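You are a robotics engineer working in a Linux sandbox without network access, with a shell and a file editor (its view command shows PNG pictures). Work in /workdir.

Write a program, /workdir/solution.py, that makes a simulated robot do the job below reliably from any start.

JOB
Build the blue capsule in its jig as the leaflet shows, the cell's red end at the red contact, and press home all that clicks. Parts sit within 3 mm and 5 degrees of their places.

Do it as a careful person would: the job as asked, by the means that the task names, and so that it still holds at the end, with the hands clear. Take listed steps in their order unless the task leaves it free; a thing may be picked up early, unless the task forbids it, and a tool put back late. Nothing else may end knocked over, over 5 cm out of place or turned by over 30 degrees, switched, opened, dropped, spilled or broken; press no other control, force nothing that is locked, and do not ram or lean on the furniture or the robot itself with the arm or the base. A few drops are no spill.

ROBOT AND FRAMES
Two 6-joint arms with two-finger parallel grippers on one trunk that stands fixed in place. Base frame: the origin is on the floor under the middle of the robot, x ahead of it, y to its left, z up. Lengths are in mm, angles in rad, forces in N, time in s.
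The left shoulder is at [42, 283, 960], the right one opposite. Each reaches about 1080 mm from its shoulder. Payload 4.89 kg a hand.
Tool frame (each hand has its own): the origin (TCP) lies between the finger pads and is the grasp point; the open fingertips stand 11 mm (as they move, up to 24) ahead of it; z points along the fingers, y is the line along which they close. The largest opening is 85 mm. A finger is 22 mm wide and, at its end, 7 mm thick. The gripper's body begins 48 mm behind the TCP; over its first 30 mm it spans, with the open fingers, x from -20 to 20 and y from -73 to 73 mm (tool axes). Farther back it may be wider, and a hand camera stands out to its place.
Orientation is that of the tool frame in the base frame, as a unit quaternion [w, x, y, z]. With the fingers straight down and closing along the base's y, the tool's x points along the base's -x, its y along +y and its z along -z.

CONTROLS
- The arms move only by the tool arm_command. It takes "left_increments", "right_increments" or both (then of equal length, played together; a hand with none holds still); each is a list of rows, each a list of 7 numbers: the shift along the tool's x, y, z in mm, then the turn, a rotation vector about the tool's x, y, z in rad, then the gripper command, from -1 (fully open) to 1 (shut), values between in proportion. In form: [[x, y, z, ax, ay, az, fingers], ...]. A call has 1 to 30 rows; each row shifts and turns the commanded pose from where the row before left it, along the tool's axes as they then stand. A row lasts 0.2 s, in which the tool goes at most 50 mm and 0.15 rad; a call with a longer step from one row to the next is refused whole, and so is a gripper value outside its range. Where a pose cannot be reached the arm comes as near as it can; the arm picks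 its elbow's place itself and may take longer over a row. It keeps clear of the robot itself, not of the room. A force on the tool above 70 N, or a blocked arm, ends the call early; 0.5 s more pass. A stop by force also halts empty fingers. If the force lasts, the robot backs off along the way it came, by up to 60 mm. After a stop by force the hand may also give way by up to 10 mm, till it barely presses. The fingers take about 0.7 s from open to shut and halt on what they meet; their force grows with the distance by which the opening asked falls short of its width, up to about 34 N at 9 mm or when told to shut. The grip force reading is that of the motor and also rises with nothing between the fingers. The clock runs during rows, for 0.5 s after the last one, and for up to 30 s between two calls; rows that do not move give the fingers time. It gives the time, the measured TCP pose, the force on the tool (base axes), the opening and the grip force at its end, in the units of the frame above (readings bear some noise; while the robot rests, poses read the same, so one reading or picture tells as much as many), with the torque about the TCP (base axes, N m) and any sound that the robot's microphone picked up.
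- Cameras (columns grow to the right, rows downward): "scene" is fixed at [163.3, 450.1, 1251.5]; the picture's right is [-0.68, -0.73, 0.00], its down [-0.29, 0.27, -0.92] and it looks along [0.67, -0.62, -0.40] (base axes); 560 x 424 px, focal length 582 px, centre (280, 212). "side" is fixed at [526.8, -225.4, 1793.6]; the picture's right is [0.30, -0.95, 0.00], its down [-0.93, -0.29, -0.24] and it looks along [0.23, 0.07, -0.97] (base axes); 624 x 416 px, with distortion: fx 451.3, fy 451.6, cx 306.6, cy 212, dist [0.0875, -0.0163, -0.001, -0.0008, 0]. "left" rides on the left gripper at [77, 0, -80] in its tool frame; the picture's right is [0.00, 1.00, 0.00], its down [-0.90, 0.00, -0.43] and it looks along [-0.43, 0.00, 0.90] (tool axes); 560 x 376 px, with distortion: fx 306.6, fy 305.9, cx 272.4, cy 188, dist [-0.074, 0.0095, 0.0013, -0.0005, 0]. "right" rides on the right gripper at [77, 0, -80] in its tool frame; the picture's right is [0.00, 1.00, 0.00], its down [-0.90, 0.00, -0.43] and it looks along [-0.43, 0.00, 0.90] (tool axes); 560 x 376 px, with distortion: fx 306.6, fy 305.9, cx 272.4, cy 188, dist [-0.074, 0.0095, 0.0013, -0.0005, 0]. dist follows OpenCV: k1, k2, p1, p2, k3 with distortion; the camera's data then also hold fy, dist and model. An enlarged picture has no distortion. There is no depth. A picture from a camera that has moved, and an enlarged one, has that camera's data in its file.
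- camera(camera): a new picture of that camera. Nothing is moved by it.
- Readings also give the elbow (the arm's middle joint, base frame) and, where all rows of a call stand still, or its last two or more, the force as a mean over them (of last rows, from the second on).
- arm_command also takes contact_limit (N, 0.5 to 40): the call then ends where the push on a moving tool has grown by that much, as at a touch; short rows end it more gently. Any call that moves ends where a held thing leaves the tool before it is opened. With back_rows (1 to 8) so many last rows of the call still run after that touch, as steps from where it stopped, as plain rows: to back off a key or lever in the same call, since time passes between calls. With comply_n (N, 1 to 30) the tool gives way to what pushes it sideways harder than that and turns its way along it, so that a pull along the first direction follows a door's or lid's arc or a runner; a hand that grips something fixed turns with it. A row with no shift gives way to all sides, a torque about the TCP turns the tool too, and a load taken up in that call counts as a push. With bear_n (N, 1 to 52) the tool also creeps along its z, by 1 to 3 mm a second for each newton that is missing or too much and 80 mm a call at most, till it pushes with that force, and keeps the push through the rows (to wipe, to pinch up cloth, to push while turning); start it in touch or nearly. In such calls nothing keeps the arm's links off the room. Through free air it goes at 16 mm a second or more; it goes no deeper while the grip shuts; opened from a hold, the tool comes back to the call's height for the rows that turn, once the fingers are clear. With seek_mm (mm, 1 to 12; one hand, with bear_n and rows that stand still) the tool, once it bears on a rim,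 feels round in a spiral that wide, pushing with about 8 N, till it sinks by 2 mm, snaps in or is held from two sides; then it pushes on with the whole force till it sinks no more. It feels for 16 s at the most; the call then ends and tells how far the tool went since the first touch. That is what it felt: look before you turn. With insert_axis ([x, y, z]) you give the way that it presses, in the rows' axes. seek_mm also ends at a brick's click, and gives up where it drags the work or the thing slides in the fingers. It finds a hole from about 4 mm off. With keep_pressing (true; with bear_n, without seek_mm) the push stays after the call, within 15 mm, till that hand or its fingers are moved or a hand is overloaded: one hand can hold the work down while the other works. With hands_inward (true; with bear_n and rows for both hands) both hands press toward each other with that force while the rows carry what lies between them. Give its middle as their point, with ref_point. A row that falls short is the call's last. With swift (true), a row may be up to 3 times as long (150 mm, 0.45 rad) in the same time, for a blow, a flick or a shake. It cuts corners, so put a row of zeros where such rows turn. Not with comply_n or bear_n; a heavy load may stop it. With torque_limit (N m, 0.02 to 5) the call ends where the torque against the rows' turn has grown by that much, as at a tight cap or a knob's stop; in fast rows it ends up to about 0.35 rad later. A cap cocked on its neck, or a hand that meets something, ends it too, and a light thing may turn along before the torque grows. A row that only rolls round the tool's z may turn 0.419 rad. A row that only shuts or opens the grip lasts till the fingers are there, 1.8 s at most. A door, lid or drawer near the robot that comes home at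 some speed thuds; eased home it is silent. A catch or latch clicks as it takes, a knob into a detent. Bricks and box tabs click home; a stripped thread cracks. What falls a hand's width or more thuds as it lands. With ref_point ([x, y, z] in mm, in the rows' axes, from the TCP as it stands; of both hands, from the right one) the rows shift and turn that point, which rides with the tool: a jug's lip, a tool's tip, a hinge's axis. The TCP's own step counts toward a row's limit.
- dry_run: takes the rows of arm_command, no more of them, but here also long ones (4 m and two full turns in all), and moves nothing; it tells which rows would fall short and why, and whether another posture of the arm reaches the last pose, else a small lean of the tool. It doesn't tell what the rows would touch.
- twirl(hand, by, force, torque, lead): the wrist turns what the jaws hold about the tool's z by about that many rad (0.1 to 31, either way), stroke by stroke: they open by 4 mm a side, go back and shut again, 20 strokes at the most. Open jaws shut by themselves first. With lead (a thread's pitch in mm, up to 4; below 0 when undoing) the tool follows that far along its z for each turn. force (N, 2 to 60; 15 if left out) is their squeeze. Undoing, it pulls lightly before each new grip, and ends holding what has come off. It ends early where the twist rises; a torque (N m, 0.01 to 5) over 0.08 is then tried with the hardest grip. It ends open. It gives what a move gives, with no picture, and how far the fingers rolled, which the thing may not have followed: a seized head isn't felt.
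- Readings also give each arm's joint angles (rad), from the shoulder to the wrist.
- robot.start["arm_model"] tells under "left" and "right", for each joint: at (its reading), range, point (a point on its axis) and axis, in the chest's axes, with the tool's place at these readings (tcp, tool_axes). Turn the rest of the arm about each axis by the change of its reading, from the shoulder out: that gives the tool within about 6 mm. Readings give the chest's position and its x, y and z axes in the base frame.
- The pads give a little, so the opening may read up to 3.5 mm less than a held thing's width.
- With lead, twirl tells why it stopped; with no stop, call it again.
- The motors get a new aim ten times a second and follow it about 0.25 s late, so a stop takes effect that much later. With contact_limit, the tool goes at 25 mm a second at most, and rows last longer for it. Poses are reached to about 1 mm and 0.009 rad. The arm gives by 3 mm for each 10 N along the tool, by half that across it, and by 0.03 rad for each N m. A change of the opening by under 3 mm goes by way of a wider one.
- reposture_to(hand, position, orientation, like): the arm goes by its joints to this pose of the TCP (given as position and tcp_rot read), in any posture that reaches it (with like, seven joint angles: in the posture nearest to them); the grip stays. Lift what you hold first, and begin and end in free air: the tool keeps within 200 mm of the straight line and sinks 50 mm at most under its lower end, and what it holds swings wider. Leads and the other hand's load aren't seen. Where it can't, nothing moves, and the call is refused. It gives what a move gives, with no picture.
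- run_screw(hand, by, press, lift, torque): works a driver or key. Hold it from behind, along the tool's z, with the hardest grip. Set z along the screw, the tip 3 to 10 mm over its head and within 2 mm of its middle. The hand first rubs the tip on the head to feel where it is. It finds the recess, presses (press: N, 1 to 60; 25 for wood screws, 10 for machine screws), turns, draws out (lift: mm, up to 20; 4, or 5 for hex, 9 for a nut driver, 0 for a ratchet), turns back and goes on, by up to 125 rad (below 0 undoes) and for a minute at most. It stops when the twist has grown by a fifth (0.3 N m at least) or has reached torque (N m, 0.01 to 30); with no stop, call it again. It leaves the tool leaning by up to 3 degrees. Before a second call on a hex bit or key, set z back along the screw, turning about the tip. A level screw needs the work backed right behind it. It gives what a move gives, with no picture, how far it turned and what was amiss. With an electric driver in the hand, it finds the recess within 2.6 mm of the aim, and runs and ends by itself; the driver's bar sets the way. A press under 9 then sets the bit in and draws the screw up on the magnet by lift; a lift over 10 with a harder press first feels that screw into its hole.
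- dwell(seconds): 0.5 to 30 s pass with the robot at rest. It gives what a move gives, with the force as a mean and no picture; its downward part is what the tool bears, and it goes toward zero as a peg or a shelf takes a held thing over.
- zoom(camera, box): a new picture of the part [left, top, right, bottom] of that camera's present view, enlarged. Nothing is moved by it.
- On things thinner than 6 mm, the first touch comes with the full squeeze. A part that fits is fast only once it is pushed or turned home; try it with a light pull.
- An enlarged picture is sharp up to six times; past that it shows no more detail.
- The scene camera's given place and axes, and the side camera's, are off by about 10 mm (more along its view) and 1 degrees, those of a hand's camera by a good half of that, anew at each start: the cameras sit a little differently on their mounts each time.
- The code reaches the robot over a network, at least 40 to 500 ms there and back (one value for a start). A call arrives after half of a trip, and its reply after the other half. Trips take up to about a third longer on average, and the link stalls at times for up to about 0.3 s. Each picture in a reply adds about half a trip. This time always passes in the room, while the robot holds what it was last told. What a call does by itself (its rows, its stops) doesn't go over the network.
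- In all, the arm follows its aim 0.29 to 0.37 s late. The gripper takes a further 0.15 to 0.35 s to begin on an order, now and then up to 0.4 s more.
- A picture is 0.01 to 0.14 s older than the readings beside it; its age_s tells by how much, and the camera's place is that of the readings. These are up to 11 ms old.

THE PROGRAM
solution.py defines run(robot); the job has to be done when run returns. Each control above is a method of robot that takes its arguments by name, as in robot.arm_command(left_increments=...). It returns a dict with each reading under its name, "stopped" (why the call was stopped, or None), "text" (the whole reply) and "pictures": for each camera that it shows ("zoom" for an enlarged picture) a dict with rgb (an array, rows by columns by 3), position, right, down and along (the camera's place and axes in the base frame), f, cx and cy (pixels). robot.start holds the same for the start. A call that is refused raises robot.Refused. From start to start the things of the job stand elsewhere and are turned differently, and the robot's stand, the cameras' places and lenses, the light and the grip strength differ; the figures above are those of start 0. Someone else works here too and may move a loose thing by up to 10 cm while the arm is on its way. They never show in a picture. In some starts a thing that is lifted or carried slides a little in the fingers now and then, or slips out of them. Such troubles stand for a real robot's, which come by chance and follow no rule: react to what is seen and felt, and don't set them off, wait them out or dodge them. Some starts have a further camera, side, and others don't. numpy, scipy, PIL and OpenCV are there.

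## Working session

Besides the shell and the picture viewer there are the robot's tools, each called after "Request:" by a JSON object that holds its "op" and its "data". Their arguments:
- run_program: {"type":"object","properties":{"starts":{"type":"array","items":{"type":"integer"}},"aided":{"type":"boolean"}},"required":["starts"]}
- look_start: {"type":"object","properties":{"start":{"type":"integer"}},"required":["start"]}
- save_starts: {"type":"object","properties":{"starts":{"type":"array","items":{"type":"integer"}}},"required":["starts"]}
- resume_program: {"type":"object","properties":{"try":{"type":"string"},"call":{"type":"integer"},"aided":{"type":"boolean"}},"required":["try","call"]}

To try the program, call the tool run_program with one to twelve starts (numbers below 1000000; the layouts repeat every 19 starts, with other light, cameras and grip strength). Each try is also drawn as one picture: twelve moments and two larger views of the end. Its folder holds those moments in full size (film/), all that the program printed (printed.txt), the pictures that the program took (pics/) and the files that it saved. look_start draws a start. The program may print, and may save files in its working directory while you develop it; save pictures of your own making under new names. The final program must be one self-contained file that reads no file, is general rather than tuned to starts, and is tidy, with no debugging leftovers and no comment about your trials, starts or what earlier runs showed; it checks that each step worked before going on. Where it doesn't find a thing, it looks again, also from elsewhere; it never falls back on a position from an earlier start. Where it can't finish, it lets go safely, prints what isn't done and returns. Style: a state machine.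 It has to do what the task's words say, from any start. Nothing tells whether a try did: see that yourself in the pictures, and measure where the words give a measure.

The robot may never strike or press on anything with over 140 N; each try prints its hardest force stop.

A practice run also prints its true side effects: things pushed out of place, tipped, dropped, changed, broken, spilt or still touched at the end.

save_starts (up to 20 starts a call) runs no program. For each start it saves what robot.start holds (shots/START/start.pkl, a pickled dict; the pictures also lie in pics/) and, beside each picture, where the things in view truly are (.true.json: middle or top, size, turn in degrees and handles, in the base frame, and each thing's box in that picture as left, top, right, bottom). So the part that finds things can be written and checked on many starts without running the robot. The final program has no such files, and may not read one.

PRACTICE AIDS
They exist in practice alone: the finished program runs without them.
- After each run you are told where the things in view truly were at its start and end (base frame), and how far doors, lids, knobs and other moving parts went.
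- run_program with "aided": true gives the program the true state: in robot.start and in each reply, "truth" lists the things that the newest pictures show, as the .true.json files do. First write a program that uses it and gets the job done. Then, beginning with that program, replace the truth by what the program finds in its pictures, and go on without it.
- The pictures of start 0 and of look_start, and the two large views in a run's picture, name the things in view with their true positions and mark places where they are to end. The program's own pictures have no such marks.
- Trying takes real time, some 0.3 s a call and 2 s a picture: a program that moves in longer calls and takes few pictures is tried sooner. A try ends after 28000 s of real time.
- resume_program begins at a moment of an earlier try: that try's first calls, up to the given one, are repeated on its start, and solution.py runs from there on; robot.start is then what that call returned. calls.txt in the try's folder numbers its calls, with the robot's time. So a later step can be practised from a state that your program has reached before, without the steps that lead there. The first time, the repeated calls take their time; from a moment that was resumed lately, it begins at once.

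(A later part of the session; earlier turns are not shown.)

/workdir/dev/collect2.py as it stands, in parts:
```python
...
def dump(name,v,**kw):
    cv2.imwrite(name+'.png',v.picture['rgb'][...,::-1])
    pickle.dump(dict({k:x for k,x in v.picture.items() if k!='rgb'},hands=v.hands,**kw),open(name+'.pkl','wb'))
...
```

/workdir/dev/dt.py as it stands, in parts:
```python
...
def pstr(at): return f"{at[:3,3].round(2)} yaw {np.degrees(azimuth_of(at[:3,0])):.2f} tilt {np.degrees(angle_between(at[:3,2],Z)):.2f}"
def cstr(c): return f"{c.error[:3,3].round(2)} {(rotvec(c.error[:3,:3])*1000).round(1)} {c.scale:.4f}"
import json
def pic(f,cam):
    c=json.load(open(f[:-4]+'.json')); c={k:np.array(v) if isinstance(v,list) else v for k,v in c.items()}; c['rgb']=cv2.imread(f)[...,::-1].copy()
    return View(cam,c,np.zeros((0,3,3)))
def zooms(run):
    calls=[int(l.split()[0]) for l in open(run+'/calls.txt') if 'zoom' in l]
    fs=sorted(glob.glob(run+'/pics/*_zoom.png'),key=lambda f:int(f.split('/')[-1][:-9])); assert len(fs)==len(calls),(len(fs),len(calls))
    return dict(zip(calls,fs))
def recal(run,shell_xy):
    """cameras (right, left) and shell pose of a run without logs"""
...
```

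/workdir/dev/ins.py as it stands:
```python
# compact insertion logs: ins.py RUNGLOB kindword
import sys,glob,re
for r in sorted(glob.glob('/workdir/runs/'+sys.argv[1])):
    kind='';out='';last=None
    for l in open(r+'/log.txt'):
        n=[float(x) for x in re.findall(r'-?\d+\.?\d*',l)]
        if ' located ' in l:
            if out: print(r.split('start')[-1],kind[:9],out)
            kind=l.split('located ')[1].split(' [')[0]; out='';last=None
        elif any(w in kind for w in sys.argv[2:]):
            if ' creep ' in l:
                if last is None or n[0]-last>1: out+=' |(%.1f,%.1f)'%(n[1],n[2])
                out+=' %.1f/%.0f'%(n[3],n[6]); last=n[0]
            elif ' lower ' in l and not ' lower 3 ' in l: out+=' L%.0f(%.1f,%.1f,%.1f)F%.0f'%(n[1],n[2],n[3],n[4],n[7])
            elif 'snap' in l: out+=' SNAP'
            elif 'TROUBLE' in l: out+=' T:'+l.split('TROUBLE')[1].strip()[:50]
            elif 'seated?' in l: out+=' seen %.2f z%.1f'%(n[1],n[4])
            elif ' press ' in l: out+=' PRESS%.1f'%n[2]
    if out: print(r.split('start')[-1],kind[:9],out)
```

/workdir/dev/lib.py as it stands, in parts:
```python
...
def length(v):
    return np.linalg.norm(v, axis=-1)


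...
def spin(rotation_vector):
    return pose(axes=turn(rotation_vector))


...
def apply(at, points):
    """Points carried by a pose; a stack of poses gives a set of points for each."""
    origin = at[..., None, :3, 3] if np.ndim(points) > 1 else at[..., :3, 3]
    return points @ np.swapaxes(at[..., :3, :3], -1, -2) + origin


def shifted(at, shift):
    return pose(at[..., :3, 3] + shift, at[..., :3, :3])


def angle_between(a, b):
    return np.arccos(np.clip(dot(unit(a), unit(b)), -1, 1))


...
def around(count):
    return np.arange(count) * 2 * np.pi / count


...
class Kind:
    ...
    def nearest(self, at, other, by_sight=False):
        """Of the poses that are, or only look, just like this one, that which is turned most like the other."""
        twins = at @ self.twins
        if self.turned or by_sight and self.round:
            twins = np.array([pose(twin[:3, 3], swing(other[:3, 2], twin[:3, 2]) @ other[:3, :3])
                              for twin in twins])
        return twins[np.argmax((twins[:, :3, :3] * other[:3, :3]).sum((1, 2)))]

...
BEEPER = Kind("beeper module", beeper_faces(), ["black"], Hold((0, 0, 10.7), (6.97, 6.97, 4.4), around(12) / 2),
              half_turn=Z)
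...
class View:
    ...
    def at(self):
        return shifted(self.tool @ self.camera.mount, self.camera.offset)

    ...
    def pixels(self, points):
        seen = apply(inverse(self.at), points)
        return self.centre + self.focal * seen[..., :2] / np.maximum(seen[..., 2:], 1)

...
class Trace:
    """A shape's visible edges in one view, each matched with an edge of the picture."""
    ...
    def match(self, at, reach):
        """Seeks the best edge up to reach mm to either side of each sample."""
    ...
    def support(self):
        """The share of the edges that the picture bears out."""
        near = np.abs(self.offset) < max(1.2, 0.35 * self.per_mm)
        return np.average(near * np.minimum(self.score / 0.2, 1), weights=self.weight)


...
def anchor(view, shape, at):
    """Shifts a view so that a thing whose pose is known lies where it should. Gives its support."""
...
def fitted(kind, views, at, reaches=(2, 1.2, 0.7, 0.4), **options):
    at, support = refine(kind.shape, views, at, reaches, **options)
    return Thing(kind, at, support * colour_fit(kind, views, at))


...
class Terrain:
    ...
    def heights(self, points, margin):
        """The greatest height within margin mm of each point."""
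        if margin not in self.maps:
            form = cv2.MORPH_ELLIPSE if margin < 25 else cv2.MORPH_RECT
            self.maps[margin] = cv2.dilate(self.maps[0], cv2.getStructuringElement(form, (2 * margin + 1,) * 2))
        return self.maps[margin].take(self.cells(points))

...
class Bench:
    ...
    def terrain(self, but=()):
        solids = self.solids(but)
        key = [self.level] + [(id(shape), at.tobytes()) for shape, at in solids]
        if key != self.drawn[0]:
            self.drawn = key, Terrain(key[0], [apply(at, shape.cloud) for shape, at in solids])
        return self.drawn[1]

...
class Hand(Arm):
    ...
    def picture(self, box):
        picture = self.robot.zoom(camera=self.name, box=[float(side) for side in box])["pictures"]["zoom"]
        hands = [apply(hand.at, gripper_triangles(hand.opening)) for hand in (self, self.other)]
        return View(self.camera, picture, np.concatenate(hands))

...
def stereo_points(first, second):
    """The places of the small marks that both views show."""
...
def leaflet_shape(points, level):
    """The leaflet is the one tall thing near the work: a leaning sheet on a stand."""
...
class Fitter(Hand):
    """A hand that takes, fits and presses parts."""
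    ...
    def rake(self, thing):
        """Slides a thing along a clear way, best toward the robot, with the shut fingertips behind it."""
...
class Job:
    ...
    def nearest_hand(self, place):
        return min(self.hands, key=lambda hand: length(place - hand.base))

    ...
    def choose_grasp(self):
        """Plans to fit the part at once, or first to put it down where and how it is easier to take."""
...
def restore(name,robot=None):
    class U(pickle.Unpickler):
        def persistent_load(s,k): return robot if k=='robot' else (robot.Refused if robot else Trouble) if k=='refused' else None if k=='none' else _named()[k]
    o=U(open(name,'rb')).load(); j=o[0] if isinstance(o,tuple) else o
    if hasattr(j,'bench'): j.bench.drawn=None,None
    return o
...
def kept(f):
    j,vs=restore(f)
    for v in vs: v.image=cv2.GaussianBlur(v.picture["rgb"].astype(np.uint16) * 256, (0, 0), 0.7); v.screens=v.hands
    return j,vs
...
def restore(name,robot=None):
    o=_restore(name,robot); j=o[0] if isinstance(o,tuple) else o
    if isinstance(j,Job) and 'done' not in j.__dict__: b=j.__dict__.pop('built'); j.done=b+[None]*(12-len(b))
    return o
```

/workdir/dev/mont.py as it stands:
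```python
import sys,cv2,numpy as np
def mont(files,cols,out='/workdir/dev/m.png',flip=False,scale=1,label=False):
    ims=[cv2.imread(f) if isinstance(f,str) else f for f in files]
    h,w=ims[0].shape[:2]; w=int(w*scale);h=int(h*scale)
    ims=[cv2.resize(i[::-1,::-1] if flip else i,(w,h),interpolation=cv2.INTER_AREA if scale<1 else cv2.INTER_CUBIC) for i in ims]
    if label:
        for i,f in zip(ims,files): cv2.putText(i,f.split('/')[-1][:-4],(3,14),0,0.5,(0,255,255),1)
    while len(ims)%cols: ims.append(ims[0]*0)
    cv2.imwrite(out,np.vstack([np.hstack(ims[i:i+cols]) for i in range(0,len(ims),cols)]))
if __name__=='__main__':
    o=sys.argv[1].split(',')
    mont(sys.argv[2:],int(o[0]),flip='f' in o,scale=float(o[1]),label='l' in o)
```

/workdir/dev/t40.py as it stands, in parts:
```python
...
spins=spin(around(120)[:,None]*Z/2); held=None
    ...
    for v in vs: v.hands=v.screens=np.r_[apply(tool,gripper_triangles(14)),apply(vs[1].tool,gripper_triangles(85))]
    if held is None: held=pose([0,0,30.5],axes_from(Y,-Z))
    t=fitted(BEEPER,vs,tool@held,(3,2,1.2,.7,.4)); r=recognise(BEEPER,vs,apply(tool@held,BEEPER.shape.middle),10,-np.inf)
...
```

View /workdir/dev/m.png

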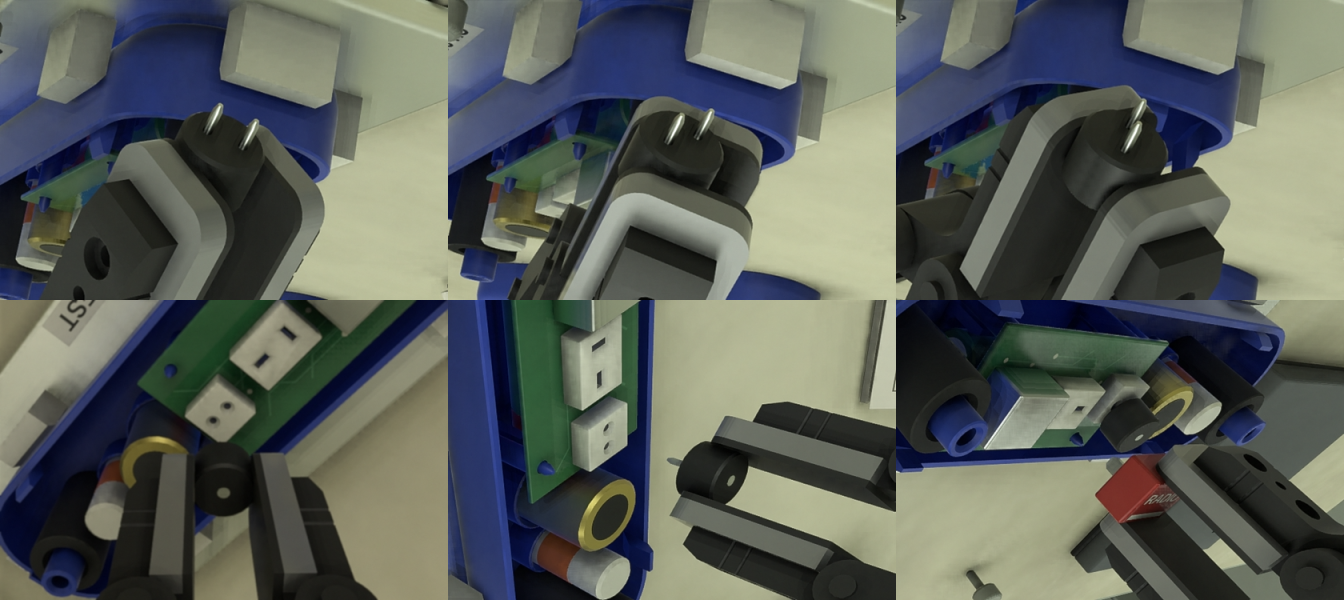

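```bash
cd /workdir; export OMP_NUM_THREADS=1; sed -i 's/ {c.scale:.4f}"/"/' dev/dt.py; python dev/t40.py
```

```text
right 0.7 [-5.32  2.68  9.89] [ 2.6 11.6  7.3]
left 0.75 [  2.49   3.77 -16.09] [3.3 6.  2.6]
[768.16  73.12 823.29] yaw -131.16 tilt 127.65 | [-2.68  0.62 30.6 ] yaw 157.76 tilt 173.87 0.4 | [ 3.9  -0.39 31.75] yaw 46.02 tilt 178.27 0.79
 anchor 0.42911908334427334 view angle 2.2585922856403644
  88.5 [-1.6 -1.4 -1.3 -1.4 -1.4 -1.4 -1.4 -1.4 -1.3 -1.3 -1.3 -1.3 -1.5 -1.5 -1.5 -1.5 -1.5 -1.5 -1.5 -1.6]
  world [767.32  98.94 806.67] yaw 165.72 tilt 58.42
[768.65  74.12 825.46] yaw -168.27 tilt 127.65 | [-1.22  0.51 31.46] yaw -176.31 tilt 173.55 0.4 | [ 3.95 -0.02 31.98] yaw 44.02 tilt 178.60 0.89
 anchor 0.5605723521234639 view angle 2.198160960930977
  88.5 [-1.4 -1.4 -1.5 -1.5 -1.5 -1.5 -1.5 -1.5 -1.6 -1.2 -1.2 -1.3 -1.3 -1.3 -1.3 -1.3 -1.4 -1.4 -1.4 -1.4]
  world [768.05  99.51 806.85] yaw 112.97 tilt 52.81
[768.76  74.32 825.09] yaw 162.20 tilt 127.71 | [ 0.08  0.55 30.45] yaw 169.18 tilt 170.44 0.44 | [ 4.25  0.7  31.82] yaw -135.67 tilt 176.30 0.85
 anchor 0.4644027434287274 view angle 2.3146122625021697
  177.0 [-0.4 -0.9 -1.2 -1.4 -1.5 -1.4 -1.3 -1.3 -1.2 -0.9 -1.  -1.  -1.1 -1.4 -1.5 -1.5 -1.5 -1.5 -1.1 -0.7]
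  world [767.31  98.67 806.86] yaw 43.55 tilt 59.80
[814.73 -99.98 835.42] yaw 130.45 tilt 176.33 | [-1.8   0.66 32.11] yaw 175.46 tilt 173.14 0.28 | [ 4.02 -0.04 32.06] yaw 144.24 tilt 179.16 0.86
 anchor 0.24271301560290756 view angle 1.1780085448982638
  13.5 [-1.3 -1.3 -1.3 -1.3 -1.4 -1.4 -1.4 -1.4 -1.4 -1.4 -1.5 -1.5 -1.5 -1.5 -1.4 -1.4 -1.4 -1.4 -1.4 -1.3]
  world [ 814.83 -102.24  803.33] yaw 38.97 tilt 6.23
```

```bash
cd /workdir; export OMP_NUM_THREADS=1; sed -i 's/held=pose(\[0,0,30.5\]/held=pose([4,0,31.8]/' dev/t40.py; python dev/t40.py
```

```text
right 0.7 [-5.32  2.68  9.89] [ 2.6 11.6  7.3]
left 0.75 [  2.49   3.77 -16.09] [3.3 6.  2.6]
[768.16  73.12 823.29] yaw -131.16 tilt 127.65 | [ 4.08 -0.33 31.87] yaw -160.18 tilt 179.24 0.69 | [ 3.92 -0.43 31.76] yaw 45.80 tilt 178.31 0.78
 anchor 0.7293775232470373 view angle 2.1451721339263514
  142.5 [-1.1 -1.5 -1.4 -1.4 -1.4 -1.4 -1.4 -1.4 -1.4 -1.4 -1.4 -1.4 -1.3 -0.8 -0.4 -0.2 -0.2 -0.2 -0.5 -0.9]
  world [764.81  95.94 800.93] yaw -163.47 tilt 52.93
[768.65  74.12 825.46] yaw -168.27 tilt 127.65 | [ 3.98  0.21 31.96] yaw -166.71 tilt 177.84 0.77 | [ 3.95  0.   31.98] yaw 43.82 tilt 178.54 0.87
 anchor 0.728580946020158 view angle 2.1842434074851145
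  138.0 [-1.4 -1.4 -1.4 -1.3 -1.1 -0.9 -0.7 -0.7 -1.  -1.4 -1.5 -1.5 -1.5 -1.5 -1.2 -0.2 -0.8 -1.1 -1.3 -1.4]
  world [763.1   98.69 805.4 ] yaw 168.47 tilt 54.44
[768.76  74.32 825.09] yaw 162.20 tilt 127.71 | [ 4.06  0.95 31.81] yaw -143.21 tilt 175.08 0.78 | [ 4.28  0.71 31.81] yaw -135.51 tilt 176.20 0.84
 anchor 0.6886885176230091 view angle 2.1899860792295827
  144.0 [-1.5 -1.5 -1.5 -1.4 -1.4 -1.4 -1.4 -1.4 -1.4 -1.4 -1.4 -1.5 -1.5 -1.5 -1.2 -0.8 -0.3 -0.7 -1.2 -1.5]
  world [764.02 101.06 808.02] yaw 125.29 tilt 55.78
[814.73 -99.98 835.42] yaw 130.45 tilt 176.33 | [ 4.03 -0.1  32.06] yaw 176.80 tilt 179.41 0.89 | [ 4.02 -0.15 32.05] yaw -2.45 tilt 179.51 0.9
 anchor 0.9322055430832382 view angle 1.0599454652799989
  27.0 [-1.3 -1.3 -1.2 -1.2 -1.2 -1.3 -1.3 -1.4 -1.4 -1.4 -1.4 -1.4 -1.4 -1.4 -1.4 -1.3 -1.3 -1.3 -1.2 -1.2]
  world [810.46 -98.3  803.43] yaw 93.04 tilt 3.18
```

View /workdir/dev/m.png

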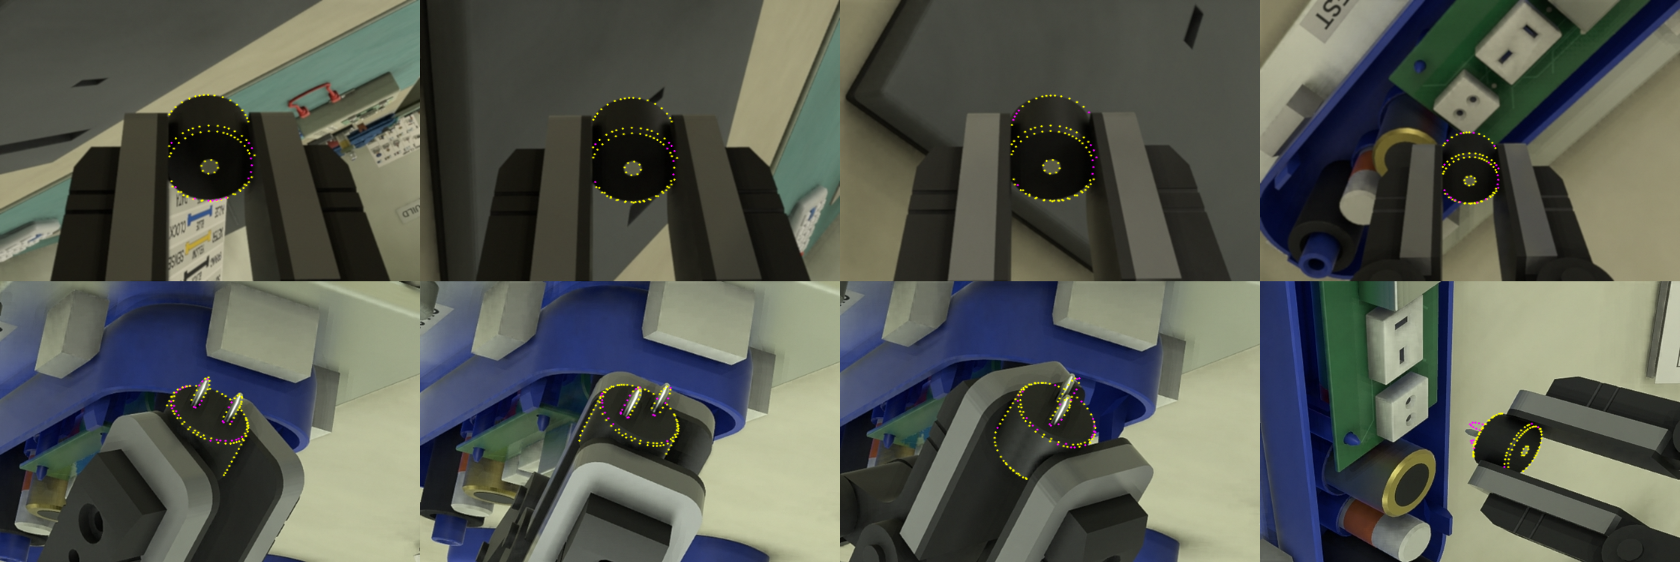

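```bash
cd /workdir; export OMP_NUM_THREADS=1; cat >> dev/t40.py <<'P'
def crop(v,at,label):
    c=v.pixels(apply(at,np.array([0,0,5.]))); k=4; pm=v.focal/length(v.eye-at[:3,3]); s=20/pm
    M=np.array([[s,0,120-s*c[0]],[0,s,120-s*c[1]]]); im=cv2.warpAffine(((v.picture['rgb'][...,::-1]/255.)**.8*255).astype('uint8'),M,(240,240),flags=cv2.INTER_CUBIC)
    for x in (-3,3): cv2.circle(im,tuple((M@np.r_[v.pixels(apply(at,np.array([x,0,0.]))),1]).astype(int)),2,(255,0,255),-1)
    cv2.putText(im,label,(3,14),0,.45,(0,255,255),1); return im
out=[crop(vs[1],at@spins[k0],'204')]
for f in sorted(glob.glob('/workdir/runs/03[245]_start*/k*_hand.pkl')):
    j,_=restore(f)
    if len(j.built)!=6 or len(out)>=28: continue
    j,vs=kept(f); h=j.hand; t=fitted(BEEPER,vs,h.load_at,(3,2,1.2,.7,.4)); at=BEEPER.nearest(t.at,h.load_at,True); anchor(vs[1],BEEPER.shape,at)
    out.append(crop(vs[1],at,f[14:-9].replace('start','')+' %.2f'%angle_between(vs[1].eye-at[:3,3],Z)))
out+=[0*out[0]]*(-len(out)%7)
cv2.imwrite('/workdir/dev/m.png',np.vstack([np.hstack(out[i:i+7]) for i in range(0,len(out),7)]))
P
python dev/t40.py >/dev/null; python dev/ins.py 'runs/03[245]_start*' beeper 2>&1 | cut -c1-330 | head -50
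```

```text
(no output)
```

View /workdir/dev/m.png

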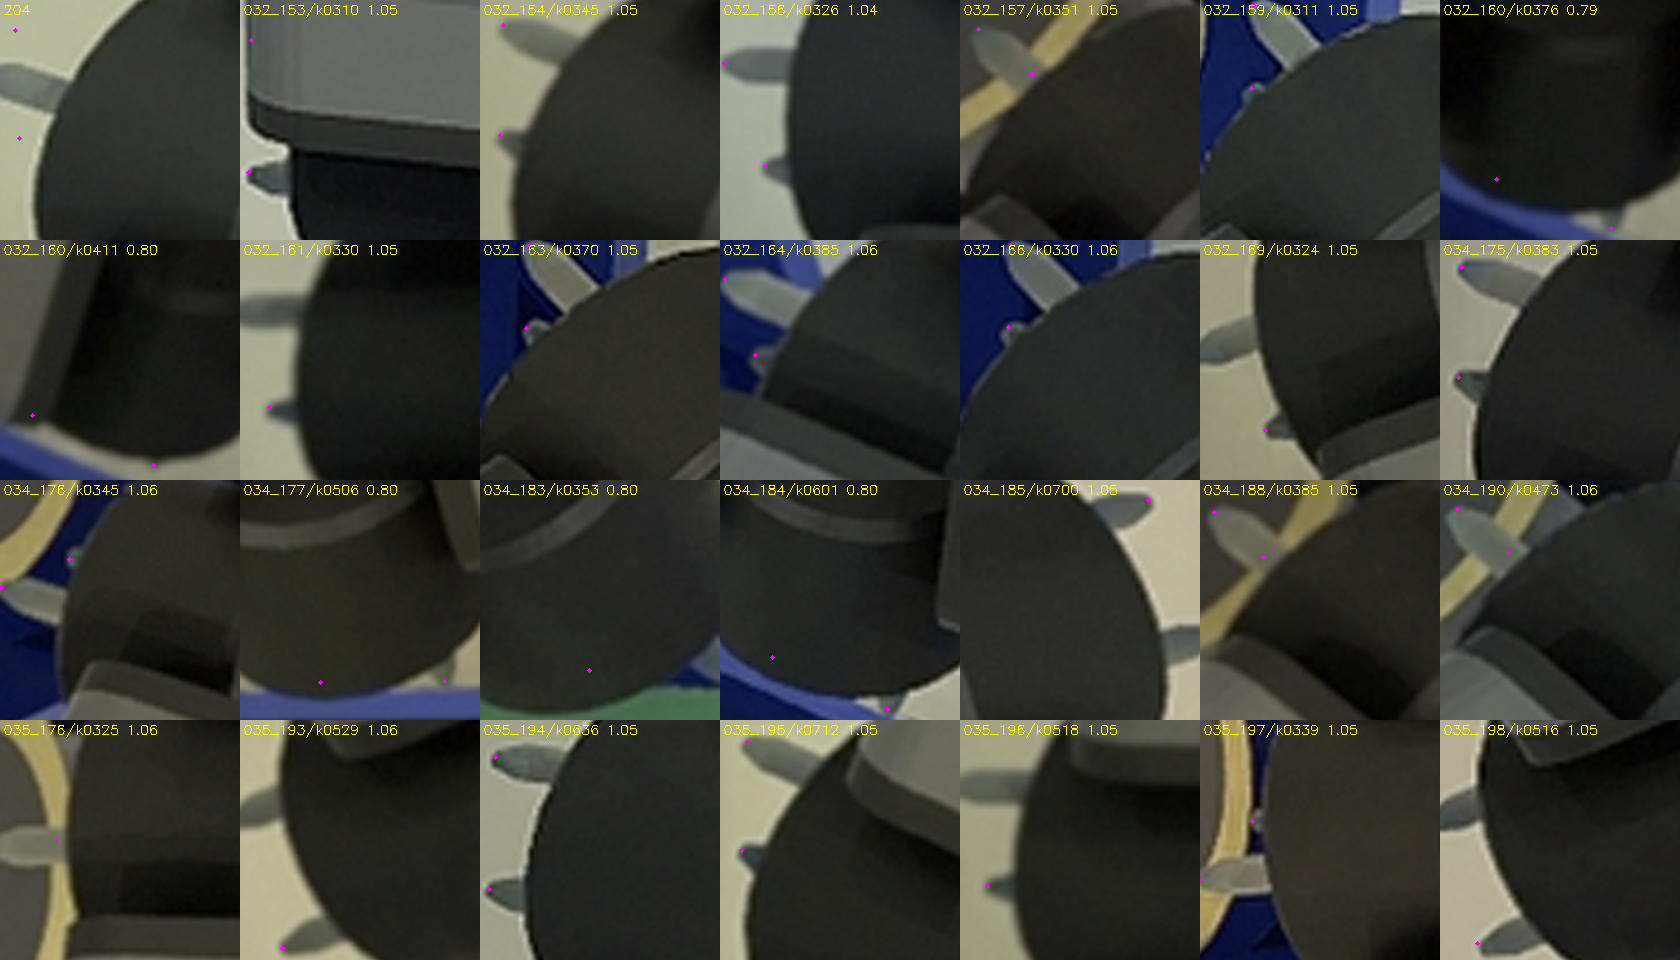

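```bash
cd /workdir; export OMP_NUM_THREADS=1; sed -i '/^def crop/,$d' dev/t40.py; cat >> dev/t40.py <<'P'
def score(v,at):
    t=Trace(BEEPER.shape,v,at,1500); t.match(at,.5)
    t.weight=t.weight*(t.points[:,2]<5.5)+1e-9
    return t.support(),t.weight.sum()
def show(name,v,at):
    s=np.array([score(v,at@q) for q in spin(around(18)[:,None]*Z/2)])
    print(name,'%.2f'%angle_between(v.eye-at[:3,3],Z),' '.join('%2d'%(x*99) for x in s[:,0]),'| w %.1f'%s[0,1],'best',((s[:,0]-.4)*s[:,1]).argmax()*10,'gain %.1f'%(((s[:,0]-.4)*s[:,1]).max()-(s[0,0]-.4)*s[0,1]))
show('204          ',vs[1],at@spins[k0])
for f in sorted(glob.glob('/workdir/runs/0[23][2459]_start*/k*_hand.pkl')):
    try: j,_=restore(f)
    except Exception: continue
    if j.part.kind is not BEEPER: continue
    j,vs=kept(f); h=j.hand; t=fitted(BEEPER,vs,h.load_at,(3,2,1.2,.7,.4)); at=BEEPER.nearest(t.at,h.load_at,True); anchor(vs[1],BEEPER.shape,at)
    show(f[14:-9].replace('start',''),vs[1],at)
P
python dev/t40.py | tail -n +19
```

```text
204           1.06 10 37 22 31 98  0 48 44 16 20 19 17 21 14 19 21  3  2 | w 13.0 best 40 gain 8.1
029_133/k0407 1.05 90 36 60 32  6 20 28 21 21 20 40 44 36 34 49 15 16 29 | w 12.0 best 0 gain 0.0
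029_139/k0321 0.80 98 98 98 79 49 13 26 27 33 37 38 31 41 24 49 33 98 98 | w 3.0 best 20 gain 0.6
029_141/k0452 1.05 98 27 20 21 24 27 33 20  6 10 10 12 12 13 10 24 28 16 | w 10.0 best 0 gain 0.0
029_143/k0338 1.06 97 22 19 26  9 18 14 33 12 14  7  3  4 12 20 24 30 23 | w 10.0 best 0 gain 0.0
029_146/k0352 0.80 98 95  0 29 64 39 49 39 55 24 23 49 46 16 19  0 98 98 | w 1.0 best 170 gain 0.6
029_148/k0378 1.05 98 82  7 18 34 10 11  5 12 14 34 10 34 38 61 66 76 82 | w 11.0 best 0 gain 0.0
029_149/k0459 1.04 98 24 40 46 41 30 32 37 47 38 67 42 39 41 25 46 33 31 | w 7.0 best 0 gain 0.0
029_151/k0549 1.05 98 82  7 21 33 20  6  1 11 13 33 14 32 45 61 66 74 82 | w 11.0 best 0 gain 0.0
032_153/k0310 1.05 98 66 24 74  0 87 89 91 49 20 40 17 25 42 49 59 74 98 | w 5.0 best 170 gain 0.0
032_154/k0345 1.05 98 18 24 31 35  3 24 13 29 28 27 22 18  4 10 24  7 33 | w 13.0 best 0 gain 0.0
032_156/k0326 1.04 98 18 19 32 13 20 21 18 35 10 37 25 26 14 16 19 15 57 | w 13.0 best 0 gain 0.0
032_157/k0351 1.05 98 24 36 45 43 25 30 33 50 32 31 52 37 15 25 39 39 21 | w 7.0 best 0 gain 0.0
032_159/k0311 1.05 98 32  8 16 15 23 15 36 27 17 15 14  4 13  9 13 18 16 | w 10.0 best 0 gain 0.0
032_160/k0376 0.79 98 49  0 46 44 14  8 15  3  3  8  7  9  8 45 22 55 74 | w 2.0 best 170 gain 0.2
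032_160/k0411 0.80 98 89 98 49 66 33 47 42  7 15 19 16 33 19 49 79 49 49 | w 2.0 best 150 gain 0.8
032_161/k0330 1.05 98 63 15 30 33  3 24  3 29 28 23 17  2  2  8  0  7 36 | w 13.0 best 0 gain 0.0
032_163/k0370 1.05 98 38 20 14 26 29 17 20 16 12 11 11  7  7 12 10 14  7 | w 12.0 best 0 gain 0.0
032_164/k0385 1.06 98 22 18 21 21 27 21 21 15 16  8  9 17 18 13 19 17 16 | w 12.0 best 0 gain 0.0
032_166/k0330 1.06 98  0 15 10 18 22 18  9 15 10 15 15 13  8 11  6 40 27 | w 12.0 best 0 gain 0.0
032_169/k0324 1.05 98 36 40 37 53  8 22  8 21 27 30 27 22 12 19 18  8 49 | w 13.0 best 0 gain 0.0
034_175/k0383 1.05 98 16 20 49 23  2 28 19 23 34 30 24 23 12 17 29 13 49 | w 15.0 best 0 gain 0.0
034_176/k0345 1.06 98 63 42 49 17 16 27 27 18 36 28 37 36 20 22 44 24 49 | w 10.0 best 0 gain 0.0
034_177/k0506 0.80 98 66 98 55 20 10 12  7  6  6 11 16 14 32 30 28 24 98 | w 4.0 best 0 gain 0.0
034_183/k0353 0.80 98 79 55 55 49 49 32  0  0 10  7  7 13 14 16 21 22 22 | w 4.0 best 0 gain 0.0
034_184/k0601 0.80 98 98 98 49 58 14 17 17  5  3 11 11  0  7 37 17 24 98 | w 2.0 best 170 gain 1.8
034_185/k0700 1.05 98 90 72 24 15 35 45  1 11  7 12  6 42 17 27 29 60 89 | w 15.0 best 0 gain 0.0
034_188/k0385 1.05 98 24 62 45 40 48 35 27 32 22 17 17 18 12 16 61 54 23 | w 7.0 best 0 gain 0.0
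034_190/k0473 1.06 98 57 35 50 47 31 32 49 22 21 24 49 56 48 25 49 53 27 | w 7.0 best 0 gain 0.0
035_176/k0325 1.06 98 39 52 43 31 27  7 19 41 40 11 32 29 12 42 55 33 33 | w 6.0 best 0 gain 0.0
035_193/k0529 1.06 98 90 81 33  9 27 36  3 17  2 11  0 27 21 19 29 66 89 | w 15.0 best 0 gain 0.0
035_194/k0636 1.05 98 82 30 30 34 17  5 11 19 15 27 10 27 46 61 72 66 90 | w 10.0 best 170 gain 0.2
035_195/k0712 1.05 98 33 25 27 39  8 26 11 14 12 13 10  0  2 27 12 10 33 | w 11.0 best 0 gain 0.0
035_196/k0518 1.05 98  8 29 34  3 14 32 13 29 21 25 16 11 22 20 11 10 45 | w 9.0 best 0 gain 0.0
035_197/k0339 1.05 90  8 53 57 26 50 32 39 45 31 29 22 37 44 13 49 42 53 | w 11.0 best 0 gain 0.0
035_198/k0516 1.05 71 66 56 49 27 31 35 20  0  4 18  1 45 32 33 19 22 54 | w 11.0 best 0 gain 0.0
035_200/k0565 1.06 70 57 29 33 46 43 40 47 58 52 36 29 28 36 33 64 37 28 | w 7.0 best 150 gain 0.6
035_201/k0478 1.05 98 82 30 29 46 35  8  8  1 14 30 10 35 38 53 66 82 90 | w 11.0 best 0 gain 0.0
```

```bash
cd /workdir; export OMP_NUM_THREADS=1; cat > dev/t41.py <<'P'
from dt import *
for d in sorted(glob.glob('runs/03[245]_start*')):
    fs=sorted(glob.glob(d+'/s*.pkl'))
    j,_=restore(fs[5]); c=j.bench.leaflet.corners-j.shell.at[:3,3]; c=c[np.argsort(c[:,2])]; c=np.unique(c.round(),axis=0)
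    print(d[5:],j.shell.at[:2,3].round(),*c)
z,cams,shell=recal('/workdir/runs/036_start207',(808,-195)); fs=list(z.values())
vs=[pic(f,cams[1-i//2]) for i,f in enumerate(fs[:4])]
L=leaflet_shape(np.r_[stereo_points(*vs[:2]),stereo_points(*vs[2:])],740); print(np.unique((L.corners-shell[:3,3]).round(),axis=0))
ims=[]
for v in vs:
    im=v.picture['rgb'][...,::-1].copy(); cv2.polylines(im,[cv2.convexHull(v.pixels(L.corners).astype(np.int32))],True,(255,0,255)); ims.append(im)
cv2.imwrite('dev/m.png',np.vstack([np.hstack(ims[:2]),np.hstack(ims[2:])])); pickle.dump(L.corners,open('dev/L207.pkl','wb'))
P
python dev/t41.py
```

```text
032_start153 [807. -96.] [167. 225.  -8.] [ 211. -266.   -8.] [329. 240. 276.] [ 373. -252.  276.]
032_start154 [ 807. -144.] [ 181. -245.   -8.] [184. 228.  -8.] [ 345. -246.  277.] [348. 226. 277.]
032_start155 [ 857. -146.] [ 169. -236.   -8.] [248. 242.  -8.] [ 332. -263.  276.] [411. 215. 276.]
032_start156 [ 808. -145.] [168. 328.  -8.] [ 173. -166.   -8.] [333. 330. 276.] [ 338. -164.  276.]
032_start157 [ 909. -194.] [ 168. -118.   -8.] [178. 361.  -8.] [ 334. -122.  275.] [344. 357. 275.]
032_start159 [808. -96.] [180. 269.  -8.] [ 198. -205.   -8.] [343. 275. 276.] [ 360. -199.  276.]
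032_start160 [858. -96.] [ 190. -268.   -8.] [206. 234.  -8.] [ 354. -274.  277.] [370. 228. 277.]
032_start161 [807. -95.] [149. 238.  -8.] [ 155. -248.   -8.] [315. 240. 276.] [ 321. -246.  276.]
032_start163 [807. -45.] [179. 326.  -8.] [ 183. -145.   -8.] [341. 328. 271.] [ 344. -143.  271.]
032_start164 [ 858. -146.] [134. 265.  -8.] [ 224. -204.   -8.] [296. 296. 277.] [ 385. -173.  277.]
032_start166 [807. -96.] [153. 330.  -8.] [ 187. -155.   -8.] [315. 342. 273.] [ 349. -144.  273.]
032_start169 [ 808. -195.] [ 117. -123.   -8.] [133. 340.  -8.] [ 282. -129.  276.] [297. 334. 276.]
034_start175 [ 808. -144.] [167. 316.  -8.] [ 172. -162.   -8.] [332. 318. 274.] [ 336. -160.  274.]
034_start176 [ 907. -196.] [ 170. -127.   -8.] [179. 370.  -8.] [ 335. -130.  275.] [343. 367. 275.]
034_start177 [ 807. -246.] [ 136. -224.   -8.] [219. 256.  -8.] [ 298. -252.  276.] [380. 228. 276.]
034_start183 [ 859. -145.] [135. 269.  -8.] [ 222. -192.   -8.] [292. 299. 272.] [ 379. -163.  272.]
034_start184 [ 857. -146.] [ 180. -246.   -8.] [224. 243.  -8.] [ 346. -261.  278.] [390. 228. 278.]
034_start185 [807. -95.] [154. 317.  -8.] [ 188. -152.   -8.] [319. 328. 277.] [ 353. -140.  277.]
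034_start186 [ 807. -245.] [171. 189.  -8.] [ 185. -271.   -8.] [334. 194. 275.] [ 348. -266.  275.]
034_start187 [ 907. -246.] [ 167. -118.   -8.] [196. 374.  -8.] [ 336. -128.  284.] [365. 364. 284.]
034_start188 [ 808. -194.] [ 119. -119.   -8.] [134. 359.  -8.] [ 284. -124.  276.] [299. 354. 276.]
034_start189 [807. -96.] [ 145. -113.   -8.] [151. 357.  -8.] [ 309. -115.  276.] [314. 356. 276.]
034_start190 [ 808. -144.] [ 161. -148.   -8.] [202. 336.  -8.] [ 323. -162.  277.] [364. 322. 277.]
034_start191 [808. -96.] [169. 211.  -8.] [ 212. -267.   -8.] [331. 225. 276.] [ 374. -253.  276.]
035_start176 [ 907. -196.] [ 171. -132.   -8.] [178. 361.  -8.] [ 339. -134.  282.] [346. 359. 282.]
035_start191 [808. -96.] [168. 224.  -8.] [ 210. -260.   -8.] [331. 238. 277.] [ 373. -246.  277.]
035_start192 [ 809. -146.] [ 183. -248.   -8.] [184. 228.  -8.] [ 346. -248.  277.] [348. 227. 277.]
035_start193 [ 858. -144.] [ 170. -236.   -8.] [245. 239.  -8.] [ 334. -262.  276.] [408. 213. 276.]
035_start194 [ 809. -145.] [168. 317.  -8.] [ 178. -171.   -8.] [329. 321. 276.] [ 339. -168.  276.]
035_start195 [ 907. -195.] [ 172. -120.   -8.] [177. 363.  -8.] [ 334. -121.  277.] [339. 361. 277.]
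035_start196 [ 807. -245.] [ 136. -227.   -8.] [219. 254.  -8.] [ 298. -255.  278.] [381. 226. 278.]
035_start197 [809. -96.] [179. 276.  -8.] [ 197. -209.   -8.] [341. 283. 272.] [ 359. -203.  272.]
035_start198 [857. -95.] [ 194. -254.   -8.] [205. 217.  -8.] [ 358. -258.  277.] [368. 213. 277.]
035_start199 [809. -95.] [149. 238.  -8.] [ 155. -238.   -8.] [314. 240. 275.] [ 319. -236.  275.]
035_start200 [808. -46.] [ 181. -220.   -8.] [237. 276.  -8.] [ 345. -238.  278.] [401. 257. 278.]
035_start201 [807. -44.] [180. 325.  -8.] [ 183. -146.   -8.] [344. 326. 276.] [ 348. -145.  276.]
right 0.73 [2.11 1.04 2.24] [-5.8  1.  -0.2]
left 0.68 [0.32 6.99 3.55] [-1.5  7.2 -0.9]
[[ 117. -123.   -8.]
 [ 135.  354.   -8.]
 [ 284. -130.  282.]
 [ 302.  348.  282.]]
```

View /workdir/dev/m.png

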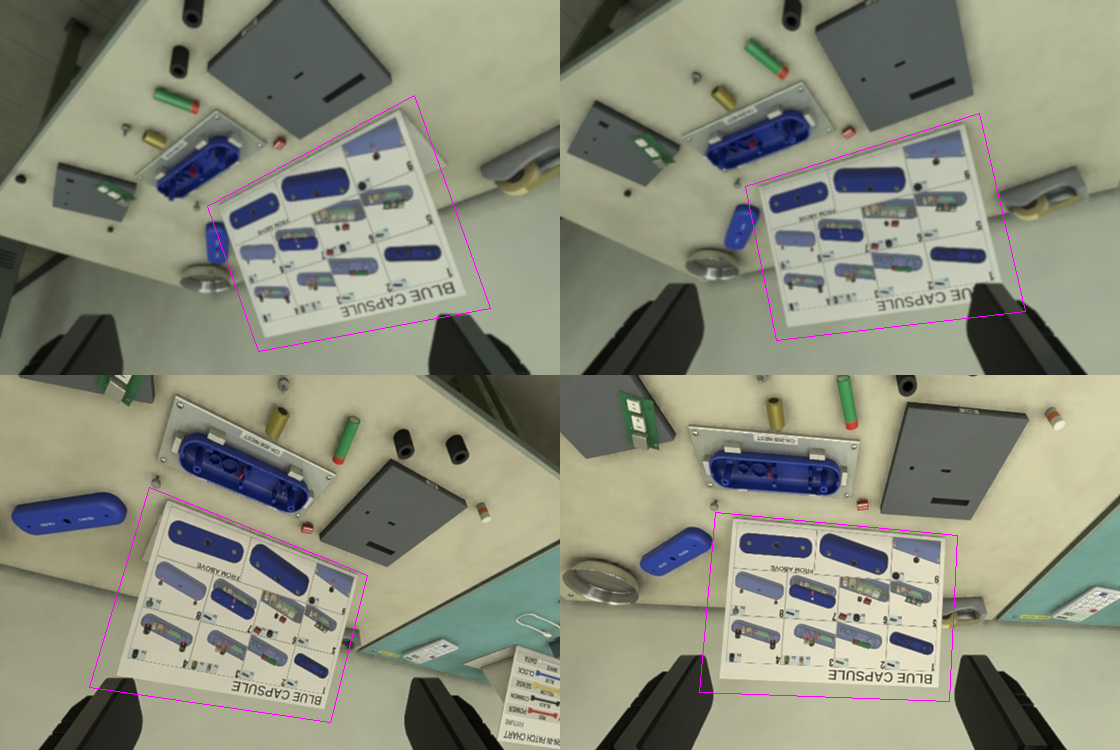

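```bash
cd /workdir; export OMP_NUM_THREADS=1; cat dev/t30.py; cat src/27_gripper.py; cd dev; python - <<'P'
from dt import *
z=zooms('/workdir/runs/036_start207'); L=[l.split() for l in open('/workdir/runs/036_start207/calls.txt')]
print(' '.join(f"{l[0]}{'z' if l[3]=='zoom' else ''}" + (f"@{l[1]}" if int(l[0])%20==0 else '') for l in L[455:]))
P
```

```text
# every stable pose of each part: what is planned?
from dt import *
from scipy.spatial import ConvexHull
lib.log=lambda *a: None
def stable(kind):
    P=kind.shape.corners; T=kind.shape.triangles; v=dot(T[:,0],np.cross(T[:,1],T[:,2])); com=(T.sum(1)/4*v[:,None]).sum(0)/v.sum()
    if kind.round: com[:2]=0
    H=ConvexHull(P); out={}
    for s,e in zip(H.simplices,H.equations):
        n=e[:3]; q=com-n*(n@com+e[3]); a,b,c=P[s]; w=np.linalg.lstsq(np.c_[b-a,c-a],q-a,rcond=None)[0]
        if w.min()>=-1e-6 and w.sum()<=1+1e-6:
            R=swing(-n,Z) if n[2]<.999 else turn(np.pi*X); key=(round(np.degrees(angle_between(-n,Z))/8),0 if kind.turned else round(abs(n[0])*2))
            out.setdefault(key,R)
    return [out[k] for k in sorted(out)]
F={}
for f in sorted(glob.glob('runs/032_start154/s*.pkl')):
    j,st=restore(f)
    if st=='pick' and j.part.kind not in F: F[j.part.kind]=f
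for kind,f in F.items():
    if sys.argv[1:] and not any(w in kind.name for w in sys.argv[1:]): continue
    for R in stable(kind):
      for yaw in (0.3,2.2,4.1):
        j,st=restore(f); spot=next(j.resting_places(kind.rest))[0]; m=apply(spot,kind.shape.middle)
        at=pose(axes=turn(yaw*Z)@R); at=shifted(at,np.r_[m[:2]-apply(at,kind.shape.middle)[:2],j.bench.level-apply(at,kind.shape.corners)[:,2].min()])
        j.part.at=at; t0=time.time(); out=f'{kind.name[:8]} t{np.degrees(kind.tilt(at)):.0f}'
        for n in range(5):
            j.ferries=n; s=j.choose_grasp()
            if s.__name__!='pick': out+=' '+s.__name__; break
            out+=f' -({j.plan.cost:.1f},w{j.plan.width:.0f},l{np.degrees(angle_between(j.plan.pick[:3,2],-Z)):.0f})-> '
            if j.plan.goal is None: out+='SEAT'; break
            j.part.at=j.plan.goal; d=j.part.lowest-j.bench.level; j.part.at=shifted(j.part.at,-d*Z); out+=f't{np.degrees(kind.tilt(j.plan.goal)):.0f}'+(f'+{d:.0f}' if d>1 else '')
        print(out,'%.0fs'%(time.time()-t0),flush=True)
        if kind.tilt(at)<.1: break
# ----------------------------------------------------------------------------- gripper

FULL_OPENING = 85.0
PAD_HALF_WIDTH, PAD_LENGTH, PAD_THICKNESS, PAD_CORNER = 11.0, 37.0, 7.0, 4.5
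CAMERA_MOUNT = pose([77, 0, -80], axes_from([-0.9027, 0, -0.4302], [-0.4302, 0, 0.9027]))


def tip_length(opening):
    """How far the fingertips stand ahead of the TCP: they swing on an arc."""
    return np.sqrt(57.15 ** 2 - (opening / 2 - 5.9) ** 2) - 32.8


def finger_boxes(opening):
    """The pads and their backs, as boxes (pose, half sizes) in the tool frame."""
    half, tip = opening / 2, tip_length(opening)
    pad = (PAD_HALF_WIDTH, PAD_THICKNESS / 2, PAD_LENGTH / 2)
    return [piece for side in (-1, 1) for piece in (
        (pose([0, side * (half + pad[1]), tip - pad[2]]), pad),
        (pose([0, side * (half + 10), tip - 22]), (7.5, 3, 15.5)))]


def body_boxes(opening):
    """The fingers' links, the palm and the housing, as boxes in the tool frame."""
    half, tip = opening / 2, tip_length(opening)
    boxes = [(pose([0, 0, -74]), (20, 42, 26)), (pose([0, 0, -130]), (36, 36, 30)),
             (pose([-42, 0, -102]), (11, 16, 18))]
    links = [((half + 7, tip - 44), (13, -79), 18), ((half + 7, tip - 44), (half + 26, tip - 50), 14),
             ((half + 26, tip - 50), (57 + half / 4, -63 - half / 1.8), 14)]
    for side in (-1, 1):
        for start, end, half_width in links:
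            start, end = (np.array([0, side * y, z]) for y, z in (start, end))
            boxes.append((pose((start + end) / 2, axes_from(X, end - start)),
                          (6.5, half_width, length(end - start) / 2 + 6)))
    return boxes


def box_points(boxes, spacing):
    """Points on a regular mesh over the faces of these boxes."""
    points = []
    for at, halves in boxes:
        mesh = np.stack(grid(*(np.linspace(-1, 1, 2 + int(2 * half / spacing)) for half in halves)), -1)
        points.append(apply(at, mesh[np.abs(mesh).max(1) == 1] * halves))
    return np.concatenate(points)


@functools.lru_cache(64)
def fingertip_points(opening, spacing):
    points = box_points(finger_boxes(opening), spacing)
    return points[points[:, 2] > tip_length(opening) - 26]


@functools.lru_cache(64)
def body_points(opening):
    return box_points(body_boxes(opening) + [(CAMERA_MOUNT @ pose([0, 0, -19]), (15, 15, 17))], 22)


def hand_points(opening):
    return np.r_[box_points(finger_boxes(opening), 25), body_points(opening)]


def gripper_triangles(opening, margin=0.6):
    return triangles_of([face for at, halves in finger_boxes(opening) + body_boxes(opening)
                         for x, y, z in [np.add(halves, margin)]
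                         for face in loft("any", [(-z, x, y, 0), (z, x, y, 0)], at)])
456 457z 458 459z 460@843.3 461z 462 463z 464 465 466 467 468 469 470 471 472 473 474z 475 476z 477 478z 479 480z@879.3 481 482 483 484 485 486 487 488 489 490 491z 492 493z 494 495z 496 497z 498 499 500@915.2 501 502 503 504 505z 506z 507 508 509 510 511 512 513 514 515 516 517 518 519 520@957.7 521z 522z 523z 524z 525z 526z 527 528z 529z 530z 531z 532z 533z 534z 535 536 537z 538z 539z 540z@972.4 541z 542z 543 544z 545z 546z 547z 548z 549z 550z 551 552z 553z 554z 555z 556z 557z 558z 559z 560@984.9 561z 562z 563z 564z 565z 566z 567z 568z 569 570 571z 572z 573z 574z 575z 576z 577 578z 579z 580z@1005.3 581z 582z 583z 584z 585 586 587z 588z 589z 590z 591z 592z 593 594z 595z 596z 597z 598z 599z 600z@1020.6 601 602z 603z 604z 605z 606z 607z 608z 609z 610 611z 612z 613z 614z 615z 616z 617 618z 619 620z@1042.9 621 622z 623 624z 625z 626z 627z 628 629z 630z 631z 632z 633 634 635z 636z 637z 638z 639z 640z@1063.3 641 642z 643z 644z 645z 646z 647z 648 649 650z 651z 652z 653z 654z 655z 656 657z 658z 659z 660z@1080.4 661z 662z 663 664z 665z 666z 667z 668z 669z 670z 671 672z 673z 674z 675z 676z 677z 678z 679 680z@1098.0 681 682z 683 684z 685 686z 687z 688z 689z 690z 691z 692 693z 694z 695z 696z 697 698z 699 700z@1119.5 701 702z 703 704 705z 706z 707z 708z 709z 710z 711z 712 713z 714z 715z 716z 717z 718z 719z 720@1138.8 721 722z 723z 724z 725z 726z 727z 728z 729 730z 731z 732z 733z 734z 735z 736z 737z 738z 739 740z@1153.4 741z 742z 743z 744z 745z 746z 747 748z 749z 750z 751z 752z 753z 754 755z 756 757z 758 759z 760@1184.5 761 762 763 764 765 766 767 768z 769 770z 771 772z 773 774z 775 776 777 778 779 780@1223.2 781 782 783 784 785z 786 787z 788 789z 790 791z 792z 793z 794z 795z 796 797z 798z 799z 800z@1244.7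 801 802z 803 804z 805 806z 807 808 809 810 811z 812z 813z 814z 815z 816z 817z 818 819z 820z@1275.9 821z 822z 823z 824z 825z 826 827 828z 829z 830z 831z 832z 833z 834 835z 836z 837z 838z 839z 840z@1291.8 841z 842 843z 844z 845z 846z 847z 848z 849z 850z 851z 852 853z 854z 855z 856z 857z 858z 859 860z@1308.5 861 862z 863 864z 865 866 867 868 869
```

```bash
cd /workdir; export OMP_NUM_THREADS=1; cat > dev/t42.py <<'P'
# map of what is planned for a part lying anywhere: S seat, F ferry, R rake, X nothing
from dt import *
lib.log=lambda *a: None
run,name,tilt=sys.argv[1],sys.argv[2],float(sys.argv[3])
for f in sorted(glob.glob(f'runs/{run}/s*.pkl')):
    j,st=restore(f)
    if st=='pick' and name in j.part.kind.name: break
class Go(Exception): pass
def stop(*a,**k): raise Go
Fitter.travel=stop; kind=j.part.kind; rng=np.random.default_rng(1); sx,sy=j.shell.at[:2,3]; T=j.bench.terrain(but=[j.part]); t0=time.time()
xs,ys=eval(sys.argv[4]),eval(sys.argv[5]); print(kind.name,tilt,'shell',sx,sy,'y from',ys[0],'to',ys[-1])
for x in xs:
    row=''
    for y in ys:
        at=spin(rng.uniform(0,6.3)*Z)@spin(np.radians(tilt)*Y); at=shifted(at,np.r_[[x,y]-apply(at,kind.shape.middle)[:2],0])
        P=apply(at,kind.shape.probes); h=T.heights(P,1); at=shifted(at,(h.max()-P[:,2].min())*Z)
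        if np.ptp(h)>1 or h.max()>770: row+='.'; continue
        j.part.at=at; j.ferries=0
        if j.part not in j.bench.things: j.bench.things.append(j.part)
        s=j.choose_grasp()
        if s==j.pick: row+='S' if j.plan.goal is None else 'F'; continue
        try: j.nearest_hand(j.part.middle).rake(j.part)
        except Go: row+='r'
        except Trouble: row+='X'
    print('%5d'%x,row,flush=True)
print('%.0f s'%(time.time()-t0))
P
timeout 500 python dev/t42.py 032_start169 pin 180 'range(1100,700,-20)' 'range(-180,-480,-20)' > /tmp/a.txt 2>&1 & timeout 500 python dev/t42.py 032_start169 beeper 90 'range(1100,700,-20)' 'range(-180,-480,-20)' > /tmp/b.txt 2>&1; wait; paste /tmp/a.txt /tmp/b.txt
```

```text
push pin 180.0 shell 808.0328205395207 -195.49105815494838 y from -180 to -460	beeper module 90.0 shell 808.0328205395207 -195.49105815494838 y from -180 to -460
 1100 .....XXXXFFFFFF	 1100 ......X.XXXFX..
 1080 ........XFFFFFF	 1080 ........XXrX..r
 1060 ........XFFFFFF	 1060 ........XXX..FF
 1040 ........XFFFFFF	 1040 ........XX.FFF.
 1020 ........XFFFFFF	 1020 ..........FFF..
 1000 ........FFFFFFF	 1000 .........FF..FF
  980 ........FFFFFFF	  980 ............FFF
  960 ........FFFFFFF	  960 ........Xr.FFFF
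  940 ........FFFFFFF	  940 ........FFFFFFF
  920 FFF.....FFFFFFF	  920 FF......FFFFFFF
  900 FFFFFF..FFFFFFF	  900 FFFFFF..FFFFFFF
  880 FFFFFFXrFFFFFFF	  880 FFFFFFFFFFFFFFF
  860 ........FFFFFFF	  860 ........FFFFFFF
  840 ......X.FFFFFFF	  840 ......F.FFFFFFF
  820 ........FFFFFFF	  820 ........FFFFFFF
  800 ........FFFF..F	  800 ........FFF...F
  780 ......r....FFFF	  780 ......F....FFFF
  760 FFFrrF...FFFFFF	  760 ..FF.....FFFFFF
  740 FFFFFFFFFFFFFFF	  740 FFFFFFFFF.FFFFF
  720 FFFFFFFFF.FFFFF	  720 FFFFFFFFF.FFFFF
169 s	271 s
```

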